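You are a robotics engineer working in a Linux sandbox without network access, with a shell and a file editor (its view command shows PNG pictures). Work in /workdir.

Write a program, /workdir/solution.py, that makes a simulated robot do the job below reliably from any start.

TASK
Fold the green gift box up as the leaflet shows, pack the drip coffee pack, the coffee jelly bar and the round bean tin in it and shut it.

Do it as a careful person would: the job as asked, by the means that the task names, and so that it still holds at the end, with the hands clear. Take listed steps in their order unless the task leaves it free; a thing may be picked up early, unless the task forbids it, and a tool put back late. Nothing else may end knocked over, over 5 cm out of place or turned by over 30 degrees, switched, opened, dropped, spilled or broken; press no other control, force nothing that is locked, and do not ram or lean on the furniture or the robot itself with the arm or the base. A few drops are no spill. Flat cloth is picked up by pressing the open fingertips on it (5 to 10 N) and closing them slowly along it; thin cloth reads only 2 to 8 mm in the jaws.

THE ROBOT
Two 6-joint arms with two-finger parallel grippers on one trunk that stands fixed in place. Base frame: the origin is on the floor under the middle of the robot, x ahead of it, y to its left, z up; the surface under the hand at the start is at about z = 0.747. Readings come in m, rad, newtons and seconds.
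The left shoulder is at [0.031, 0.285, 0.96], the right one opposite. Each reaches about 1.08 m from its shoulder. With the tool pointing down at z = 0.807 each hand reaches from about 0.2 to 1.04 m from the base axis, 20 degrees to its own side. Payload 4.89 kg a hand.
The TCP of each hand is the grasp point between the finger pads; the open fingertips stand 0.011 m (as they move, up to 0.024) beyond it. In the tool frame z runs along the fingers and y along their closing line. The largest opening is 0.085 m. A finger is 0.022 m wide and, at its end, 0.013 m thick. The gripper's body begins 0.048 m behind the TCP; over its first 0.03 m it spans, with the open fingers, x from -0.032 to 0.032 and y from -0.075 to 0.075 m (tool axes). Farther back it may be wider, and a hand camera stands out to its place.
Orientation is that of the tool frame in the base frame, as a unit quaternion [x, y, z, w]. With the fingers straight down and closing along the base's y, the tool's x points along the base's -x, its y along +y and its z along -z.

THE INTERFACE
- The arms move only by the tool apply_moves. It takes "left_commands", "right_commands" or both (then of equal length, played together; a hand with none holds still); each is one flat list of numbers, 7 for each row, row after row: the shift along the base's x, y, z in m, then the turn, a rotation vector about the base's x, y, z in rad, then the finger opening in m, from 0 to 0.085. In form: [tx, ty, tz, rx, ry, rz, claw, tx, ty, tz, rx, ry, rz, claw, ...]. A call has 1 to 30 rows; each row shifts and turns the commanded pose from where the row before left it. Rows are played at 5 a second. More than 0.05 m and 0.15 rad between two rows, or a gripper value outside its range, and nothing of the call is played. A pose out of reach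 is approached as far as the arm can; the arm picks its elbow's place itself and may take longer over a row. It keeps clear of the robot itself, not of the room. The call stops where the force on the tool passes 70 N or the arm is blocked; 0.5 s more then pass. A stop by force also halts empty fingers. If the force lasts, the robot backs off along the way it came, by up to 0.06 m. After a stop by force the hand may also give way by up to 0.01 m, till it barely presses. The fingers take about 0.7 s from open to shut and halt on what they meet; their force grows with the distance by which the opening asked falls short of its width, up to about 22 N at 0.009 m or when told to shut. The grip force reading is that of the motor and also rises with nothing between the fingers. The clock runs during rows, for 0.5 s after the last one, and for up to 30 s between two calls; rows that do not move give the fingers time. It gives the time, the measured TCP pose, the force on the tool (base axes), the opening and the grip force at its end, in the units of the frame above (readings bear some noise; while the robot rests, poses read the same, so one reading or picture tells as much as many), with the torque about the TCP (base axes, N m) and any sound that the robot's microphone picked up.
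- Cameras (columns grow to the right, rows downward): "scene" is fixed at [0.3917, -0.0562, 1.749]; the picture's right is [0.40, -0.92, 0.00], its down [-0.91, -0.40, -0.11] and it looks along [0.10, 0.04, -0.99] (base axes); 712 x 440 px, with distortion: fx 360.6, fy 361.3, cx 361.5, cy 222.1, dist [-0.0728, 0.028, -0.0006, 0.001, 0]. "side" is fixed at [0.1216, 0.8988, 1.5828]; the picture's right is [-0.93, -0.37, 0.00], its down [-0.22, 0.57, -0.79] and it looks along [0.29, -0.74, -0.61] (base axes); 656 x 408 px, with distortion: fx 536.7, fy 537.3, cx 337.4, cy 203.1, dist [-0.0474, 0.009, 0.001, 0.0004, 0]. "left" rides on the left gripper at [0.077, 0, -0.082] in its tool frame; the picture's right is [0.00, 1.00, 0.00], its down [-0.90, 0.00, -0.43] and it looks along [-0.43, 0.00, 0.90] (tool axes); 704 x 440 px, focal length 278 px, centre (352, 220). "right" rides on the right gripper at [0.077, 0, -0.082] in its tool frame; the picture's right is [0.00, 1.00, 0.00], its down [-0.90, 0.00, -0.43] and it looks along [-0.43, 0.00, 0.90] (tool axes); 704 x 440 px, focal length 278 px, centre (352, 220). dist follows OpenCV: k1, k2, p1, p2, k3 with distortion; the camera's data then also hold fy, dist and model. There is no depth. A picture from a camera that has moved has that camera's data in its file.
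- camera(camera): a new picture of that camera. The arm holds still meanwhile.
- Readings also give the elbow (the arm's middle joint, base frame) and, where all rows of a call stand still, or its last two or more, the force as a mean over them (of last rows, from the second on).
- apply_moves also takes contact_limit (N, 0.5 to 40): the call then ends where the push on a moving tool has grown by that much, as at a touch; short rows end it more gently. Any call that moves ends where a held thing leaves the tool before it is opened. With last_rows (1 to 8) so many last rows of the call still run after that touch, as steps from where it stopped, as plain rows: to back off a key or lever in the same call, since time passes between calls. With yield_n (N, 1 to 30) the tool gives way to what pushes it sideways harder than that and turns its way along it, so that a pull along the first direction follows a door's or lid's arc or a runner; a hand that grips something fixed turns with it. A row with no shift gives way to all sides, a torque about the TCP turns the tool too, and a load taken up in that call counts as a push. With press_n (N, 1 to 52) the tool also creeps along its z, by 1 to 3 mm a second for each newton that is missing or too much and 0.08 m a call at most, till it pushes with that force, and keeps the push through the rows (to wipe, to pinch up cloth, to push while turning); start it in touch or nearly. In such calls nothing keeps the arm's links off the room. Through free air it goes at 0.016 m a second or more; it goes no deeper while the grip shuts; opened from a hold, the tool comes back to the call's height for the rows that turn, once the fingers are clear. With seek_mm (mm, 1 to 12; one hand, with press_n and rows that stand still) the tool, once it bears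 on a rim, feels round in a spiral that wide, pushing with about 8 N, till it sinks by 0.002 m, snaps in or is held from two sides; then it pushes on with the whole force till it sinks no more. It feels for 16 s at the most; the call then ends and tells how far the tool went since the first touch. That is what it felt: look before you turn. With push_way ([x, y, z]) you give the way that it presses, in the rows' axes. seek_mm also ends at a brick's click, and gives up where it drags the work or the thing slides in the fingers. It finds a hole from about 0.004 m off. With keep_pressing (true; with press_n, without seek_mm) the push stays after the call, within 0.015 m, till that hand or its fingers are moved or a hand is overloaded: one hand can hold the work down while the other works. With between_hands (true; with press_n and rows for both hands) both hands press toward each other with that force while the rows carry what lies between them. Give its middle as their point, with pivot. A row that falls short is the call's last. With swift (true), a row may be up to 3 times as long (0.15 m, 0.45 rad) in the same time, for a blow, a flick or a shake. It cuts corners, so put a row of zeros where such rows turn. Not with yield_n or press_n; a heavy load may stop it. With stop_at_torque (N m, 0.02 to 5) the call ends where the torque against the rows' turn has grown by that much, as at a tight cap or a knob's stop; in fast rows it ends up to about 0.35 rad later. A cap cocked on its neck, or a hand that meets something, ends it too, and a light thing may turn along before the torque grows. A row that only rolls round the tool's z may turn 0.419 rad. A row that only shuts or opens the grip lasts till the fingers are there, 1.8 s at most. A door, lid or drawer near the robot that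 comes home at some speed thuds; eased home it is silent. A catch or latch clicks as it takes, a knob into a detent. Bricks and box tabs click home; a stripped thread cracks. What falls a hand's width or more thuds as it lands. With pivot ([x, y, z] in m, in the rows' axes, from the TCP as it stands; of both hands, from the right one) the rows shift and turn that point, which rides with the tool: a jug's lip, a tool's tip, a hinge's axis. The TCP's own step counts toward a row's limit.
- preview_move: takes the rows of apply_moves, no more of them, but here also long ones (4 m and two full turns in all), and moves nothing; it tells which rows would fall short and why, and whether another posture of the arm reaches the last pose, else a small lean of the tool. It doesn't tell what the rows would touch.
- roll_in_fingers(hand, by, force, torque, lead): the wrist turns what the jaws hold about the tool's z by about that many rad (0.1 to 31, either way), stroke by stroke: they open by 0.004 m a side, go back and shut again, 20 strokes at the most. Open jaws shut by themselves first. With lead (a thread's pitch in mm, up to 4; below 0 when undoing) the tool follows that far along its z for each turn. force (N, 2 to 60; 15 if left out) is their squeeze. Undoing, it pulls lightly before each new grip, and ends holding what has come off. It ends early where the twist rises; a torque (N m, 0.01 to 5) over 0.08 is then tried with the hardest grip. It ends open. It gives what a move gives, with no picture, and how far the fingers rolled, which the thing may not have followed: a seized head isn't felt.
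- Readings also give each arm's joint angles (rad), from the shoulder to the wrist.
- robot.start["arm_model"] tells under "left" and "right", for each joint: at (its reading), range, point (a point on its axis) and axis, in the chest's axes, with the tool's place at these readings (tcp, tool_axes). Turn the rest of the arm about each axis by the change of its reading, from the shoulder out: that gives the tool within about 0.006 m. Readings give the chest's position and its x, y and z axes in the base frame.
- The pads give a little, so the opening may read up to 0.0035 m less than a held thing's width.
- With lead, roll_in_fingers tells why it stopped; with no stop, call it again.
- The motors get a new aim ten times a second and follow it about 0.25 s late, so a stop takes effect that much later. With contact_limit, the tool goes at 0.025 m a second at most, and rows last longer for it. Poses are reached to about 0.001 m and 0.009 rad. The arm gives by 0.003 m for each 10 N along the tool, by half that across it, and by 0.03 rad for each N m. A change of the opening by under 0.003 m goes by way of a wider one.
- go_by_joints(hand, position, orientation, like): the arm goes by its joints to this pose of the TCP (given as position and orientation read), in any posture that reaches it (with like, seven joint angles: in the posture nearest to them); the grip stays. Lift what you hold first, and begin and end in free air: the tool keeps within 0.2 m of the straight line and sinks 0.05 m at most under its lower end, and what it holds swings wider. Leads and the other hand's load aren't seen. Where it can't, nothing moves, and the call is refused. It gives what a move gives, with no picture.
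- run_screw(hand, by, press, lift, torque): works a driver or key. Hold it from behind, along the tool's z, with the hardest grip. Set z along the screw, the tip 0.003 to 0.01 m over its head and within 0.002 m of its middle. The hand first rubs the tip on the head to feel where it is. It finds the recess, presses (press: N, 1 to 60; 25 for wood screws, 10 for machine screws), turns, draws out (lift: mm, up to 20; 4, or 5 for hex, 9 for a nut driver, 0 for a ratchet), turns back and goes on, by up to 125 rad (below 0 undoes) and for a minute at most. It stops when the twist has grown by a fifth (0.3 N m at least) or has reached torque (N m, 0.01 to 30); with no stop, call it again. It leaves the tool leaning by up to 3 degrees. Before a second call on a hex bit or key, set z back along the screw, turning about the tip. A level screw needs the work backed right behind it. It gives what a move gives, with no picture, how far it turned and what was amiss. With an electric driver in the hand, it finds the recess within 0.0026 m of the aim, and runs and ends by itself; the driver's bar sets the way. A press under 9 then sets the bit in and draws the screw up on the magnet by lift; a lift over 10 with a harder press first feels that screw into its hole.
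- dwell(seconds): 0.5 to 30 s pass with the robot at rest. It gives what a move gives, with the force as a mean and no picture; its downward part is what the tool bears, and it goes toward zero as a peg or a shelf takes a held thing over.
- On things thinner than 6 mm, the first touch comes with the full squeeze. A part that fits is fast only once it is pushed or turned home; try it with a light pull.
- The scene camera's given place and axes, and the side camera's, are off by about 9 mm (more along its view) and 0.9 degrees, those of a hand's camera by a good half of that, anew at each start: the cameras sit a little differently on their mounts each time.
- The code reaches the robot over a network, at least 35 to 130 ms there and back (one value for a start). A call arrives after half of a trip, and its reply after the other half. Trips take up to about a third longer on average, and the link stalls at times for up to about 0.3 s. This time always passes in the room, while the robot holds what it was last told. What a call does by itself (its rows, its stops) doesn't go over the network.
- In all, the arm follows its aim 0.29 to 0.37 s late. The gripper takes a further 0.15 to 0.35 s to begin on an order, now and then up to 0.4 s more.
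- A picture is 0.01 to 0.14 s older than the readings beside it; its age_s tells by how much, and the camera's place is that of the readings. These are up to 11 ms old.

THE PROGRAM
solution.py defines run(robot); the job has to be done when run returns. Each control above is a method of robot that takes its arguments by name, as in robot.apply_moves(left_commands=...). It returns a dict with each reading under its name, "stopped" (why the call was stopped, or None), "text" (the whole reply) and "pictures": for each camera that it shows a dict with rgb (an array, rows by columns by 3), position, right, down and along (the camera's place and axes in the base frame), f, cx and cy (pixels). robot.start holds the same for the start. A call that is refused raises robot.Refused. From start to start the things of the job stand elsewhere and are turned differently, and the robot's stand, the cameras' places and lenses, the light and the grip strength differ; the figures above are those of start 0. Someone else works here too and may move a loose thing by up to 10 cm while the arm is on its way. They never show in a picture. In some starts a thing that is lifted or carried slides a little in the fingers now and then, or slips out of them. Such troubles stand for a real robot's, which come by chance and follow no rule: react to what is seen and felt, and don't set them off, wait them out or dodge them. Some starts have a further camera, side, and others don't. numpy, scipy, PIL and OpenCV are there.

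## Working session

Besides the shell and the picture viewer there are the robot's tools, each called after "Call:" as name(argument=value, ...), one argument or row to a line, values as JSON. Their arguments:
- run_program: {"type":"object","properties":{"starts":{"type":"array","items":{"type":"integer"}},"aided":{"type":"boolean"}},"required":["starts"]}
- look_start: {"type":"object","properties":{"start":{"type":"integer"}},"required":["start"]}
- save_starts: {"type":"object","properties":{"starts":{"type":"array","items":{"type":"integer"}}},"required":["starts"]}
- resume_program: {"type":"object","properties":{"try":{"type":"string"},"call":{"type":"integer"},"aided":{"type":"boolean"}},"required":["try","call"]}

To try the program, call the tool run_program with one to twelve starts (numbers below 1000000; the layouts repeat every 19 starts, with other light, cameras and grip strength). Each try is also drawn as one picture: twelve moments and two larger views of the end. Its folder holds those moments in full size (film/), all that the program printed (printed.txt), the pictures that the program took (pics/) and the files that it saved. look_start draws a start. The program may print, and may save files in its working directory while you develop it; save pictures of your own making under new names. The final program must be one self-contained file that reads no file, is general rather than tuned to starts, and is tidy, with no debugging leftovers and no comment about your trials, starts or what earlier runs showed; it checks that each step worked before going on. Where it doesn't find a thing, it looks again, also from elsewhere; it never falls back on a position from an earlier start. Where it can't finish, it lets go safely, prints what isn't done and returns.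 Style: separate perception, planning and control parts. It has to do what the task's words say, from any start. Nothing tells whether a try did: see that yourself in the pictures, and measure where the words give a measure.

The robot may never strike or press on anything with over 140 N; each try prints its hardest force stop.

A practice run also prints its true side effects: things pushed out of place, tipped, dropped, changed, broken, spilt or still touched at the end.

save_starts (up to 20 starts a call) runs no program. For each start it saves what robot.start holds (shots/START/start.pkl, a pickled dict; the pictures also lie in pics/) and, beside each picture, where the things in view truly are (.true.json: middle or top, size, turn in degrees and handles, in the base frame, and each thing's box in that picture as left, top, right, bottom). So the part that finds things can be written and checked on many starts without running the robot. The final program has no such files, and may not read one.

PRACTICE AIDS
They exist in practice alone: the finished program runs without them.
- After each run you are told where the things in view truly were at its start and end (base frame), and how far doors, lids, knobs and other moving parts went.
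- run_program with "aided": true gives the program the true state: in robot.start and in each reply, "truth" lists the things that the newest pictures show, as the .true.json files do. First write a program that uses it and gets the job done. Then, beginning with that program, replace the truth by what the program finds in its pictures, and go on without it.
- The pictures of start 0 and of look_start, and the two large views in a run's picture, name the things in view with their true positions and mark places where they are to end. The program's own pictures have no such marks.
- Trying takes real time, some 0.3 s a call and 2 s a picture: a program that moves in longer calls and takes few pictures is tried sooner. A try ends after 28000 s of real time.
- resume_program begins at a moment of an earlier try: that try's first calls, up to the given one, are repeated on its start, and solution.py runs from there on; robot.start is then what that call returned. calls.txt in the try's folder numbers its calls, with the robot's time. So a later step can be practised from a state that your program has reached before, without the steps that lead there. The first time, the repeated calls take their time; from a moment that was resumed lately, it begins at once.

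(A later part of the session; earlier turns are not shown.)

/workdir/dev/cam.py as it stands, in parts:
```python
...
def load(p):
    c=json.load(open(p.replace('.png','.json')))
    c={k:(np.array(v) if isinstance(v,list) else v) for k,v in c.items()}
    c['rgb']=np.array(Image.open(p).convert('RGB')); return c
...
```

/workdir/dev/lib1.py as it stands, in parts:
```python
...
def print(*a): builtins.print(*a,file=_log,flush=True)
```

Call:
run_program(
  starts=[0,5,14,18],
  aided=true,
)

```text
start 0: the program ran to its end; ended at 21 s after 18 calls; force stops 0; side effects: none; picture: runs/036_start0/film.png
truly, at the start (base frame, m): green gift box middle [0.391, -0.059, 0.748], turned -87.0 degrees; drip coffee pack middle [0.584, 0.166, 0.758], turned -165.0 degrees; green gift box inside top [0.395, -0.058, 0.749], turned -87.0 degrees; coffee jelly bar middle [0.552, 0.256, 0.757], turned 16.0 degrees; round bean tin middle [0.524, -0.28, 0.758], turned -25.0 degrees; green gift box right lid wing middle [0.573, -0.155, 0.748], turned to 0.0 degrees (shut 90.0, open 0.0); green gift box right back ear middle [0.484, -0.167, 0.748], turned to 0.0 degrees (shut 90.0, open 0.0); green gift box lid middle [0.566, -0.049, 0.748], turned to -0.0 degrees (shut 90.0, open 0.0); green gift box tuck flap middle [0.649, -0.044, 0.748], turned to -0.0 degrees (shut 90.0, open 0.0); green gift box right wall top middle [0.4, -0.216, 0.748], turned to 0.0 degrees (shut 90.0, open 0.0); green gift box right inner wall middle [0.402, -0.249, 0.748], turned to 0.0 degrees (shut 90.0, open 0.0); green gift box right outer wall middle [0.398, -0.181, 0.748], turned to -0.0 degrees (shut 90.0, open 0.0); green gift box back wall middle [0.479, -0.054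, 0.748], turned to -0.0 degrees (shut 90.0, open 0.0); leaflet middle [0.759, -0.46, 0.88], turned -90.0 degrees; green gift box left lid wing middle [0.561, 0.058, 0.748], turned to 0.0 degrees (shut 90.0, open 0.0); green gift box left back ear middle [0.471, 0.059, 0.748], turned to 0.0 degrees (shut 90.0, open 0.0)
truly, at the end (base frame, m): green gift box middle [0.416, -0.058, 0.748], turned -87.0 degrees; drip coffee pack middle [0.584, 0.166, 0.758], turned -165.0 degrees; green gift box inside top [0.42, -0.058, 0.749], turned -87.0 degrees; coffee jelly bar middle [0.552, 0.256, 0.757], turned 16.0 degrees; round bean tin middle [0.524, -0.28, 0.758], turned -25.0 degrees; green gift box back wall middle [0.504, -0.054, 0.748], turned to -0.0 degrees (shut 90.0, open 0.0); green gift box front wall middle [0.328, -0.062, 0.748], turned to 0.2 degrees (shut 90.0, open 0.0); green gift box left front ear middle [0.324, 0.051, 0.748], turned to -0.0 degrees (shut 90.0, open 0.0); green gift box left back ear middle [0.497, 0.059, 0.748], turned to 0.1 degrees (shut 90.0, open 0.0); green gift box left outer wall middle [0.41, 0.065, 0.748], turned to 0.0 degrees (shut 90.0, open 0.0); green gift box lid middle [0.59, -0.05, 0.748], turned to 0.0 degrees (shut 90.0, open 0.0); green gift box left wall top middle [0.408, 0.099, 0.748], turned to -0.0 degrees (shut 90.0, open 0.0); green gift box left lid wing middle [0.586, 0.057, 0.748], turned to 0.1 degrees (shut 90.0, open 0.0); green gift box right back ear middle [0.507, -0.167, 0.748], turned to 0.1 degrees (shut 90.0, open 0.0); green gift box right front ear middle [0.335, -0.175, 0.748], turned to -0.0 degrees (shut 90.0, open 0.0); green gift box left inner wall middle [0.407, 0.133, 0.748], turned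 to -0.0 degrees (shut 90.0, open 0.0)
truly, parts that move: green gift box right lid wing turns from 90 (shut) to 0 (open) degrees: 0 at the start, 0 to 0.1 on the way, 0.1 at the end; green gift box right back ear turns from 90 (shut) to 0 (open) degrees: 0 at the start, 0 to 0.1 on the way, 0.1 at the end; green gift box lid turns from 90 (shut) to 0 (open) degrees: -0 at the start, -0 to 0.1 on the way, 0 at the end; green gift box tuck flap turns from 90 (shut) to 0 (open) degrees: -0 at the start, -0 to -0 on the way, -0 at the end; green gift box right wall top turns from 90 (shut) to 0 (open) degrees: 0 at the start, 0 to 0 on the way, 0 at the end; green gift box right inner wall turns from 90 (shut) to 0 (open) degrees: 0 at the start, 0 to 0 on the way, 0 at the end; green gift box right outer wall turns from 90 (shut) to 0 (open) degrees: -0 at the start, -0 to -0 on the way, 0 at the end; green gift box back wall turns from 90 (shut) to 0 (open) degrees: -0 at the start, -0 to 3.8 on the way, -0 at the end

start 5: the program ran to its end; ended at 20 s after 18 calls; force stops 0; side effects: none; picture: runs/036_start5/film.png
truly, at the start (base frame, m): green gift box middle [0.719, 0.025, 0.748], turned 125.0 degrees; drip coffee pack middle [0.633, 0.453, 0.758], turned 66.0 degrees; green gift box inside top [0.715, 0.022, 0.749], turned 125.0 degrees; coffee jelly bar middle [0.96, 0.32, 0.757], turned -126.0 degrees; round bean tin middle [0.655, -0.379, 0.758], turned 170.0 degrees; green gift box tuck flap middle [0.508, -0.125, 0.748], turned to -0.0 degrees (shut 90.0, open 0.0); green gift box lid middle [0.576, -0.077, 0.748], turned to -0.0 degrees (shut 90.0, open 0.0); green gift box left lid wing middle [0.637, -0.164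, 0.748], turned to 0.0 degrees (shut 90.0, open 0.0); green gift box right inner wall middle [0.608, 0.18, 0.748], turned to 0.0 degrees (shut 90.0, open 0.0); green gift box right wall top middle [0.628, 0.153, 0.748], turned to 0.0 degrees (shut 90.0, open 0.0); green gift box right lid wing middle [0.514, 0.01, 0.748], turned to 0.0 degrees (shut 90.0, open 0.0); green gift box back wall middle [0.647, -0.026, 0.748], turned to -0.0 degrees (shut 90.0, open 0.0); green gift box left back ear middle [0.714, -0.118, 0.748], turned to 0.0 degrees (shut 90.0, open 0.0); green gift box right outer wall middle [0.648, 0.125, 0.748], turned to -0.0 degrees (shut 90.0, open 0.0); green gift box right front ear middle [0.724, 0.167, 0.748], turned to -0.0 degrees (shut 90.0, open 0.0); green gift box right back ear middle [0.583, 0.067, 0.748], turned to 0.0 degrees (shut 90.0, open 0.0)
truly, at the end (base frame, m): green gift box middle [0.694, 0.006, 0.748], turned 126.0 degrees; drip coffee pack middle [0.633, 0.453, 0.758], turned 66.0 degrees; green gift box inside top [0.69, 0.004, 0.749], turned 126.0 degrees; coffee jelly bar middle [0.96, 0.32, 0.757], turned -126.0 degrees; round bean tin middle [0.655, -0.379, 0.758], turned 170.0 degrees; green gift box front wall middle [0.765, 0.058, 0.748], turned to -0.0 degrees (shut 90.0, open 0.0); green gift box back wall middle [0.622, -0.045, 0.748], turned to 0.0 degrees (shut 90.0, open 0.0); green gift box right front ear middle [0.698, 0.149, 0.748], turned to -0.0 degrees (shut 90.0, open 0.0); green gift box right back ear middle [0.557, 0.048, 0.748], turned to 0.1 degrees (shut 90.0, open 0.0); green gift box right outer wall middle [0.622, 0.106, 0.748], turned to 0.0 degrees (shut 90.0, open 0.0); green gift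 box lid middle [0.552, -0.096, 0.748], turned to 0.1 degrees (shut 90.0, open 0.0); green gift box right wall top middle [0.602, 0.134, 0.748], turned to -0.0 degrees (shut 90.0, open 0.0); green gift box right lid wing middle [0.489, -0.01, 0.748], turned to 0.1 degrees (shut 90.0, open 0.0); green gift box left back ear middle [0.69, -0.136, 0.748], turned to 0.1 degrees (shut 90.0, open 0.0); green gift box left front ear middle [0.83, -0.035, 0.748], turned to -0.0 degrees (shut 90.0, open 0.0); green gift box right inner wall middle [0.582, 0.161, 0.748], turned to -0.0 degrees (shut 90.0, open 0.0)
truly, parts that move: green gift box tuck flap turns from 90 (shut) to 0 (open) degrees: -0 at the start, -0 to -0 on the way, -0 at the end; green gift box lid turns from 90 (shut) to 0 (open) degrees: -0 at the start, -0 to 0.1 on the way, 0.1 at the end; green gift box left lid wing turns from 90 (shut) to 0 (open) degrees: 0 at the start, 0 to 0 on the way, 0 at the end; green gift box right inner wall turns from 90 (shut) to 0 (open) degrees: 0 at the start, 0 to 0 on the way, -0 at the end; green gift box right wall top turns from 90 (shut) to 0 (open) degrees: 0 at the start, 0 to 0 on the way, -0 at the end; green gift box right lid wing turns from 90 (shut) to 0 (open) degrees: 0 at the start, 0 to 0.1 on the way, 0.1 at the end; green gift box back wall turns from 90 (shut) to 0 (open) degrees: -0 at the start, -0 to 7.8 on the way, 0 at the end; green gift box left back ear turns from 90 (shut) to 0 (open) degrees: 0 at the start, 0 to 0.1 on the way, 0.1 at the end

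start 14: the program ran to its end; ended at 19 s after 18 calls; force stops 0; side effects: none; picture: runs/036_start14/film.png
truly, at the start (base frame, m): green gift box middle [0.748, -0.01, 0.748], turned -36.0 degrees; drip coffee pack middle [0.669, 0.207, 0.758], turned 22.0 degrees; green gift box inside top [0.75, -0.007, 0.749], turned -36.0 degrees; coffee jelly bar middle [0.822, 0.326, 0.757], turned -119.0 degrees; round bean tin middle [0.707, -0.296, 0.758], turned -104.0 degrees; green gift box left lid wing middle [0.765, 0.194, 0.748], turned to 0.0 degrees (shut 90.0, open 0.0); green gift box front wall middle [0.696, -0.081, 0.748], turned to 0.0 degrees (shut 90.0, open 0.0); green gift box left back ear middle [0.707, 0.126, 0.748], turned to 0.0 degrees (shut 90.0, open 0.0); green gift box left front ear middle [0.605, -0.013, 0.748], turned to -0.0 degrees (shut 90.0, open 0.0); green gift box right front ear middle [0.788, -0.147, 0.748], turned to -0.0 degrees (shut 90.0, open 0.0); green gift box left inner wall middle [0.593, 0.102, 0.748], turned to -0.0 degrees (shut 90.0, open 0.0); green gift box left wall top middle [0.621, 0.082, 0.748], turned to -0.0 degrees (shut 90.0, open 0.0); green gift box left outer wall middle [0.648, 0.062, 0.748], turned to -0.0 degrees (shut 90.0, open 0.0); green gift box lid middle [0.851, 0.131, 0.748], turned to -0.0 degrees (shut 90.0, open 0.0); green gift box tuck flap middle [0.9, 0.198, 0.748], turned to -0.0 degrees (shut 90.0, open 0.0); green gift box back wall middle [0.8, 0.061, 0.748], turned to -0.0 degrees (shut 90.0, open 0.0)
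truly, at the end (base frame, m): green gift box middle [0.766, 0.015, 0.748], turned -36.0 degrees; drip coffee pack middle [0.671, 0.21, 0.758], turned 22.0 degrees; green gift box inside top [0.768, 0.018, 0.749], turned -36.0 degrees; coffee jelly bar middle [0.822, 0.326, 0.757], turned -119.0 degrees; round bean tin middle [0.707, -0.296, 0.758], turned -104.0 degrees; green gift box back wall middle [0.818, 0.086, 0.748], turned to -0.0 degrees (shut 90.0, open 0.0); green gift box front wall middle [0.715, -0.056, 0.748], turned to -0.0 degrees (shut 90.0, open 0.0); green gift box right front ear middle [0.807, -0.121, 0.748], turned to -0.0 degrees (shut 90.0, open 0.0); green gift box right back ear middle [0.908, 0.019, 0.748], turned to 0.1 degrees (shut 90.0, open 0.0); green gift box right outer wall middle [0.866, -0.057, 0.748], turned to 0.0 degrees (shut 90.0, open 0.0); green gift box lid middle [0.868, 0.157, 0.748], turned to 0.0 degrees (shut 90.0, open 0.0); green gift box right wall top middle [0.894, -0.077, 0.748], turned to -0.0 degrees (shut 90.0, open 0.0); green gift box right lid wing middle [0.955, 0.095, 0.748], turned to 0.1 degrees (shut 90.0, open 0.0); green gift box left back ear middle [0.725, 0.151, 0.748], turned to 0.1 degrees (shut 90.0, open 0.0); green gift box left front ear middle [0.624, 0.011, 0.748], turned to -0.0 degrees (shut 90.0, open 0.0); green gift box right inner wall middle [0.921, -0.097, 0.748], turned to -0.0 degrees (shut 90.0, open 0.0)
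truly, parts that move: green gift box left lid wing turns from 90 (shut) to 0 (open) degrees: 0 at the start, 0 to 0 on the way, 0 at the end; green gift box front wall turns from 90 (shut) to 0 (open) degrees: 0 at the start, 0 to 5.7 on the way, -0 at the end; green gift box left back ear turns from 90 (shut) to 0 (open) degrees: 0 at the start, 0 to 0.1 on the way, 0.1 at the end; green gift box left front ear turns from 90 (shut) to 0 (open) degrees: -0 at the start, -0 to -0 on the way, -0 at the end; green gift box right front ear turns from 90 (shut) to 0 (open) degrees: -0 at the start, -0 to -0 on the way, -0 at the end; green gift box left inner wall turns from 90 (shut) to 0 (open) degrees: -0 at the start, -0 to -0 on the way, -0 at the end; green gift box left wall top turns from 90 (shut) to 0 (open) degrees: -0 at the start, -0 to -0 on the way, -0 at the end; green gift box left outer wall turns from 90 (shut) to 0 (open) degrees: -0 at the start, -0 to -0 on the way, -0 at the end

start 18: the program ran to its end; ended at 18 s after 18 calls; force stops 0; side effects: none; picture: runs/036_start18/film.png
truly, at the start (base frame, m): green gift box middle [0.549, 0.042, 0.748], turned -149.0 degrees; drip coffee pack middle [0.638, 0.279, 0.758], turned 162.0 degrees; green gift box inside top [0.551, 0.038, 0.749], turned -149.0 degrees; coffee jelly bar middle [0.491, 0.367, 0.757], turned 136.0 degrees; round bean tin middle [0.6, -0.309, 0.758], turned 116.0 degrees; green gift box lid middle [0.637, -0.109, 0.748], turned to -0.0 degrees (shut 90.0, open 0.0); green gift box right lid wing middle [0.546, -0.164, 0.748], turned to 0.0 degrees (shut 90.0, open 0.0); green gift box back wall middle [0.593, -0.034, 0.748], turned to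 -0.0 degrees (shut 90.0, open 0.0); green gift box right back ear middle [0.495, -0.09, 0.748], turned to 0.0 degrees (shut 90.0, open 0.0); green gift box tuck flap middle [0.68, -0.181, 0.748], turned to -0.0 degrees (shut 90.0, open 0.0); green gift box left lid wing middle [0.73, -0.056, 0.748], turned to 0.0 degrees (shut 90.0, open 0.0); green gift box left back ear middle [0.69, 0.025, 0.748], turned to 0.0 degrees (shut 90.0, open 0.0); green gift box right outer wall middle [0.443, -0.021, 0.748], turned to -0.0 degrees (shut 90.0, open 0.0); green gift box right wall top middle [0.413, -0.038, 0.748], turned to -0.0 degrees (shut 90.0, open 0.0); green gift box left front ear middle [0.602, 0.174, 0.748], turned to -0.0 degrees (shut 90.0, open 0.0); green gift box right inner wall middle [0.384, -0.055, 0.748], turned to -0.0 degrees (shut 90.0, open 0.0)
truly, at the end (base frame, m): green gift box middle [0.549, 0.042, 0.748], turned -149.0 degrees; drip coffee pack middle [0.638, 0.279, 0.758], turned 162.0 degrees; green gift box inside top [0.551, 0.038, 0.749], turned -149.0 degrees; coffee jelly bar middle [0.491, 0.367, 0.757], turned 136.0 degrees; round bean tin middle [0.6, -0.309, 0.758], turned 116.0 degrees; green gift box back wall middle [0.594, -0.034, 0.748], turned to 0.0 degrees (shut 90.0, open 0.0); green gift box front wall middle [0.504, 0.117, 0.748], turned to -0.1 degrees (shut 90.0, open 0.0); green gift box left back ear middle [0.69, 0.025, 0.748], turned to 0.0 degrees (shut 90.0, open 0.0); green gift box left outer wall middle [0.655, 0.104, 0.748], turned to 0.0 degrees (shut 90.0, open 0.0); green gift box lid middle [0.638, -0.109, 0.748], turned to 0.0 degrees (shut 90.0, open 0.0); green gift box left front ear middle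 [0.602, 0.173, 0.748], turned to 0.0 degrees (shut 90.0, open 0.0); green gift box left lid wing middle [0.73, -0.056, 0.748], turned to 0.0 degrees (shut 90.0, open 0.0); green gift box left wall top middle [0.684, 0.121, 0.748], turned to -0.0 degrees (shut 90.0, open 0.0); green gift box right back ear middle [0.495, -0.09, 0.748], turned to 0.0 degrees (shut 90.0, open 0.0); green gift box left inner wall middle [0.713, 0.139, 0.748], turned to -0.0 degrees (shut 90.0, open 0.0); green gift box right front ear middle [0.407, 0.059, 0.748], turned to -0.0 degrees (shut 90.0, open 0.0)
truly, parts that move: green gift box lid turns from 90 (shut) to 0 (open) degrees: -0 at the start, -0 to -0 on the way, 0 at the end; green gift box right lid wing turns from 90 (shut) to 0 (open) degrees: 0 at the start, 0 to 0 on the way, 0 at the end; green gift box back wall turns from 90 (shut) to 0 (open) degrees: -0 at the start, -0 to -0 on the way, 0 at the end; green gift box right back ear turns from 90 (shut) to 0 (open) degrees: 0 at the start, 0 to 0 on the way, 0 at the end; green gift box tuck flap turns from 90 (shut) to 0 (open) degrees: -0 at the start, -0 to -0 on the way, -0 at the end; green gift box left lid wing turns from 90 (shut) to 0 (open) degrees: 0 at the start, 0 to 0 on the way, 0 at the end; green gift box left back ear turns from 90 (shut) to 0 (open) degrees: 0 at the start, 0 to 0 on the way, 0 at the end; green gift box right outer wall turns from 90 (shut) to 0 (open) degrees: -0 at the start, -0 to -0 on the way, -0 at the end
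```

```bash
cd /workdir; for r in $(ls -d runs/* | tail -4); do echo $r; cat $r/log.txt | grep -v "hardest press" | sed 's/  */ /g' | cut -c1-220; done
```

```text
runs/036_start0
down 10 L e[0 0 1] F[0 0 2] R e[0 0 0] F[-1 0 3] y -87.0 0 fw=-0 bw=-0
[-0.0837 0.0397 -0.0108]
edge 12 L e[-1 0 1] F[-4 -1 0] R e[1 0 0] F[2 1 4] y -87.0 0 fw=0 bw=-0
[0.002 0.0009 0. ]
[0.011 0.0004 0. ]
12 14 L e[-2 0 0] F[-3 0 1] R e[1 0 0] F[2 1 4] y -87.0 4 fw=2 bw=4
[ 0.025 -0.0003 0. ]
30 16 L e[-1 0 0] F[-1 -1 0] R e[0 0 0] F[-1 -1 4] y -87.0 0 fw=0 bw=0
[ 0.025 -0.0003 0. ]
up 18 L e[0 0 0] F[ 0 -1 0] R e[ 0 -1 0] F[-1 1 4] y -87.0 0 fw=0 bw=0
runs/036_start14
down 10 L e[0 0 0] F[-1 0 4] R e[1 0 2] F[ 0 -1 6] y -36.0 0 fw=-0 bw=-0
[-0.0835 -0.0406 -0.01 ]
edge 11 L e[1 1 0] F[1 2 4] R e[-1 -2 2] F[-2 -4 5] y -36.0 0 fw=-0 bw=0
[ 0.0014 -0.0002 0. ]
[ 0.0114 -0.0004 0. ]
12 13 L e[1 1 0] F[1 2 3] R e[ 0 -1 -1] F[-1 -3 0] y -36.0 3 fw=2 bw=3
[ 0.0272 -0. 0. ]
30 15 L e[0 1 0] F[1 1 4] R e[ 0 -1 0] F[-2 -3 0] y -36.0 8 fw=6 bw=8
[0.0308 0.0001 0. ]
up 16 L e[0 0 0] F[1 1 3] R e[0 0 0] F[0 0 0] y -36.0 0 fw=-0 bw=0
runs/036_start18
down 9 L e[-2 0 2] F[-2 -1 8] R e[0 0 0] F[-1 0 4] y -149.0 0 fw=-0 bw=-0
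[-0.0841 0.0384 -0.0103]
edge 10 L e[-1 1 2] F[-3 2 8] R e[0 0 0] F[-1 0 4] y -149.0 0 fw=-0 bw=0
[0. 0. 0.]
[0. 0. 0.]
12 12 L e[ 0 0 -1] F[ 0 0 -1] R e[0 0 0] F[-1 0 4] y -149.0 0 fw=-0 bw=0
[0. 0. 0.]
30 14 L e[-1 0 0] F[-1 0 1] R e[0 0 0] F[-1 -1 5] y -149.0 0 fw=-0 bw=0
[0. 0. 0.]
up 16 L e[0 1 0] F[ 0 0 -1] R e[0 0 0] F[-2 0 4] y -149.0 0 fw=-0 bw=0
runs/036_start5
down 11 L e[0 0 2] F[-1 -1 3] R e[0 0 0] F[0 0 4] y 125.0 0 fw=-0 bw=-0
[-0.0839 -0.0401 -0.0101]
edge 12 L e[1 1 2] F[2 2 2] R e[0 0 0] F[-1 -1 4] y 125.0 0 fw=-0 bw=-0
[0.0006 0.0008 0. ]
[0.01 0.0003 0. ]
12 14 L e[1 1 0] F[4 2 0] R e[0 0 0] F[-2 -1 4] y 125.0 3 fw=2 bw=3
[0.0264 0.0011 0. ]
30 16 L e[1 1 0] F[2 2 0] R e[0 0 0] F[0 0 3] y 126.0 8 fw=6 bw=8
[0.0314 0.0012 0. ]
up 18 L e[0 0 0] F[-1 0 -1] R e[0 0 0] F[0 0 4] y 126.0 0 fw=-0 bw=0
```

```bash
cd /workdir
cat > /tmp/c.py <<'E'
import pickle,json,glob,numpy as np,cv2
np.set_printoptions(precision=2,suppress=True,linewidth=200)
def proj(c,p):
    q=(np.atleast_2d(p)-c['position'])@np.array([c['right'],c['down'],c['along']]).T
    K=np.array([[c['f'],0,c['cx']],[0,c.get('fy',c['f']),c['cy']],[0,0,1]])
    return cv2.projectPoints(q,np.zeros(3),np.zeros(3),K,np.array(c.get('dist',[0]*5),float))[0][:,0]
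tiles=[];sizes=set()
for s in range(19):
    st=pickle.load(open(f'shots/{s}/start.pkl','rb')); T={}
    for f in glob.glob(f'shots/{s}/pics/*.true.json'):
        d=json.load(open(f)); d=d if isinstance(d,list) else d.get('things',d)
        for t in d: T[t['name']]=t
    sizes|={(k,tuple(t['size'])) for k,t in T.items() if 'size' in t and 'box ' not in k}
    if s==0: print({k:[x for x in c if x!='rgb'] for k,c in st['pictures'].items()}, [k for k in st if 'left' not in k and 'right' not in k])
    col=[]
    for n in('drip coffee pack','coffee jelly bar','round bean tin'):
      for cn in('scene','left' if 'tin' not in n else 'right'):
        c=st['pictures'][cn]; p=np.array(T[n]['centre']); g=np.linspace(.07,-.07,70)
        P=np.array([[p[0]+a,p[1]+b,.765] for a in g for b in g]); uv=proj(c,P).reshape(70,70,2).astype(np.float32)
        col.append(cv2.remap(c['rgb'],uv[...,0],uv[...,1],cv2.INTER_LINEAR))
    tiles.append(np.vstack(col))
    o=[]
    for cn,c in st['pictures'].items():
        x=c['rgb'].reshape(-1,3).astype(float); R,G,B=x.T
        gm=(G>1.25*R)&(G>1.1*B)&(G>30); wm=(R>1.12*G)&(G>1.15*B)&(R<1.8*G)&(R>70)
        f=lambda m: np.median(x[m],0).astype(int).tolist() if m.sum()>300 else None
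        o.append(f'{cn[:2]} {f(gm)} {f(wm)}'.replace(', ',','))
    print(s,' '.join(o))
print(sizes)
cv2.imwrite('dev/m.png',np.hstack(tiles)[...,::-1])
E
python3 /tmp/c.py
```

```text
{'scene': ['position', 'right', 'down', 'along', 'f', 'cx', 'cy', 'fy', 'dist', 'model', 'age_s'], 'right': ['position', 'right', 'down', 'along', 'f', 'cx', 'cy', 'age_s'], 'left': ['position', 'right', 'down', 'along', 'f', 'cx', 'cy', 'age_s'], 'side': ['position', 'right', 'down', 'along', 'f', 'cx', 'cy', 'fy', 'dist', 'model', 'age_s']} ['stopped', 'text', 't', 'chest position', 'chest axes', 'pictures', 'arm_model']
0 sc [66,102,78] [151,112,77] ri [87,133,101] [173,130,90] le [62,99,75] [149,111,74] si [65,101,77] [156,117,81]
1 sc [61,96,73] [139,105,72] ri [102,163,126] [210,168,118] le [90,142,109] [197,153,105] si [85,137,106] [195,153,106]
2 sc [67,103,81] [149,111,79] ri [84,134,104] [169,133,93] le [76,124,99] [174,137,97] si [85,135,105] [181,143,100]
3 sc [55,86,68] [124,92,65] ri [74,111,80] [155,113,73] le [78,123,99] [175,134,96] si [74,115,87] [160,120,82]
4 sc [69,106,81] [149,112,77] ri [99,154,116] [193,149,101] le [93,140,105] [205,152,102] si [93,146,113] [192,150,103]
5 sc [65,100,77] [145,107,74] ri [89,137,107] [182,141,99] le [88,134,103] [200,148,101] si [61,89,58] [133,98,66]
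6 sc [65,102,78] [147,109,76] ri [78,117,88] [161,119,80] le [90,136,104] [193,142,97] si [59,91,69] [137,101,70]
7 sc [73,117,92] [154,120,85] ri [127,197,158] [241,194,139] le [90,138,107] [196,149,104] si [99,154,119] [212,164,113]
8 sc [57,89,67] [128,95,65] ri [71,110,84] [151,113,77] le [86,134,103] [189,145,98] si [54,83,62] [135,99,67]
9 sc [65,99,69] [147,108,68] ri [87,135,104] [181,141,98] le [112,169,126] [244,185,124] si [61,84,57] [146,101,64]
10 sc [67,104,80] [153,115,80] ri [80,121,91] [161,120,81] le [97,145,110] [209,153,103] si [68,107,82] [149,113,78]
11 sc [65,107,84] [151,120,84] ri [91,147,117] [186,147,105] le [79,131,103] [187,149,106] si [79,128,101] [178,141,100]
12 sc [67,103,79] [145,109,76] ri [90,139,104] [180,139,95] le [90,143,109] [195,152,104] si [76,120,93] [178,137,95]
13 sc [64,95,68] [146,104,67] ri [82,128,94] [168,130,87] le [106,159,116] [228,167,109] si [84,130,96] [179,137,92]
14 sc [60,101,80] [137,109,78] ri [83,132,105] [167,133,95] le [104,163,128] [236,184,129] si [69,106,77] [149,112,79]
15 sc [65,104,80] [154,120,80] ri [74,121,94] [159,126,88] le [82,130,99] [188,144,99] si [65,107,82] [143,113,78]
16 sc [60,96,73] [138,105,71] ri [89,140,107] [183,144,98] le [74,134,110] [169,148,107] si [84,130,99] [182,139,93]
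17 sc [57,86,64] [127,92,63] ri [86,130,98] [177,132,89] le [85,124,93] [193,139,92] si [79,121,90] [180,135,91]
18 sc [84,122,90] [175,126,85] ri [87,130,99] [183,135,92] le [74,118,91] [169,128,89] si [69,106,79] [152,113,79]
{('leaflet', (0.42, 0.193, 0.265)), ('coffee jelly bar', (0.09, 0.032, 0.02)), ('drip coffee pack', (0.085, 0.052, 0.022)), ('green gift box', (0.181, 0.112, 0.002)), ('round bean tin', (0.055, 0.055, 0.022))}
```

View /workdir/dev/m.png

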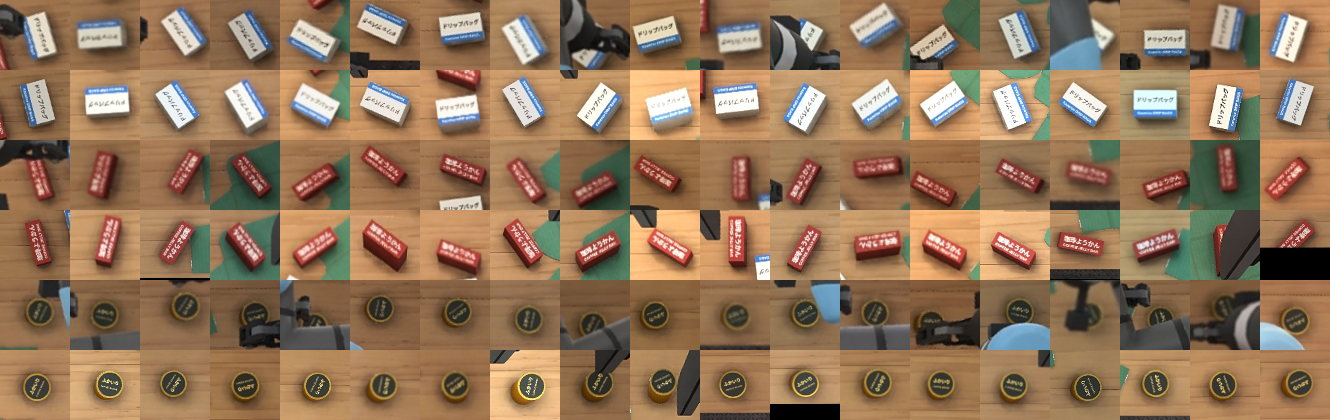

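```bash
cd /workdir; ls; ls dev runs; wc -l dev/*.py
```

```text
dev
pics
runs
shots
solution.py
start0
dev:
cam.py
l.sh
last.sh
lib0.py
lib1.py
lib2.py
m.png
m2.png
model.py
mont.py
ortho.png
reach.py
scenes0.png
scenes1.png
scenes2.png
scenes3.png
steps.py
steps2.py
steps3.py
steps4.py
sum.py

runs:
002_start0
003_start0
004_start0
005_start1
006_start9
007_start9
008_start9
009_start9
010_start9
011_start0
012_start2
013_start2
014_start15
015_start15
016_start15
017_start15
018_start15
019_start15
020_start15
021_start15
022_start15
023_start15
024_start15
025_start15
026_start15
027_start15
028_start15
029_start15
030_start15
031_start15
032_start15
033_start15
034_start15
035_start5
036_start0
036_start14
036_start18
036_start5
   10 dev/cam.py
   19 dev/lib0.py
   80 dev/lib1.py
   48 dev/lib2.py
   62 dev/model.py
   11 dev/mont.py
   12 dev/reach.py
   93 dev/steps.py
   96 dev/steps2.py
   60 dev/steps3.py
  112 dev/steps4.py
   19 dev/sum.py
  622 total
```

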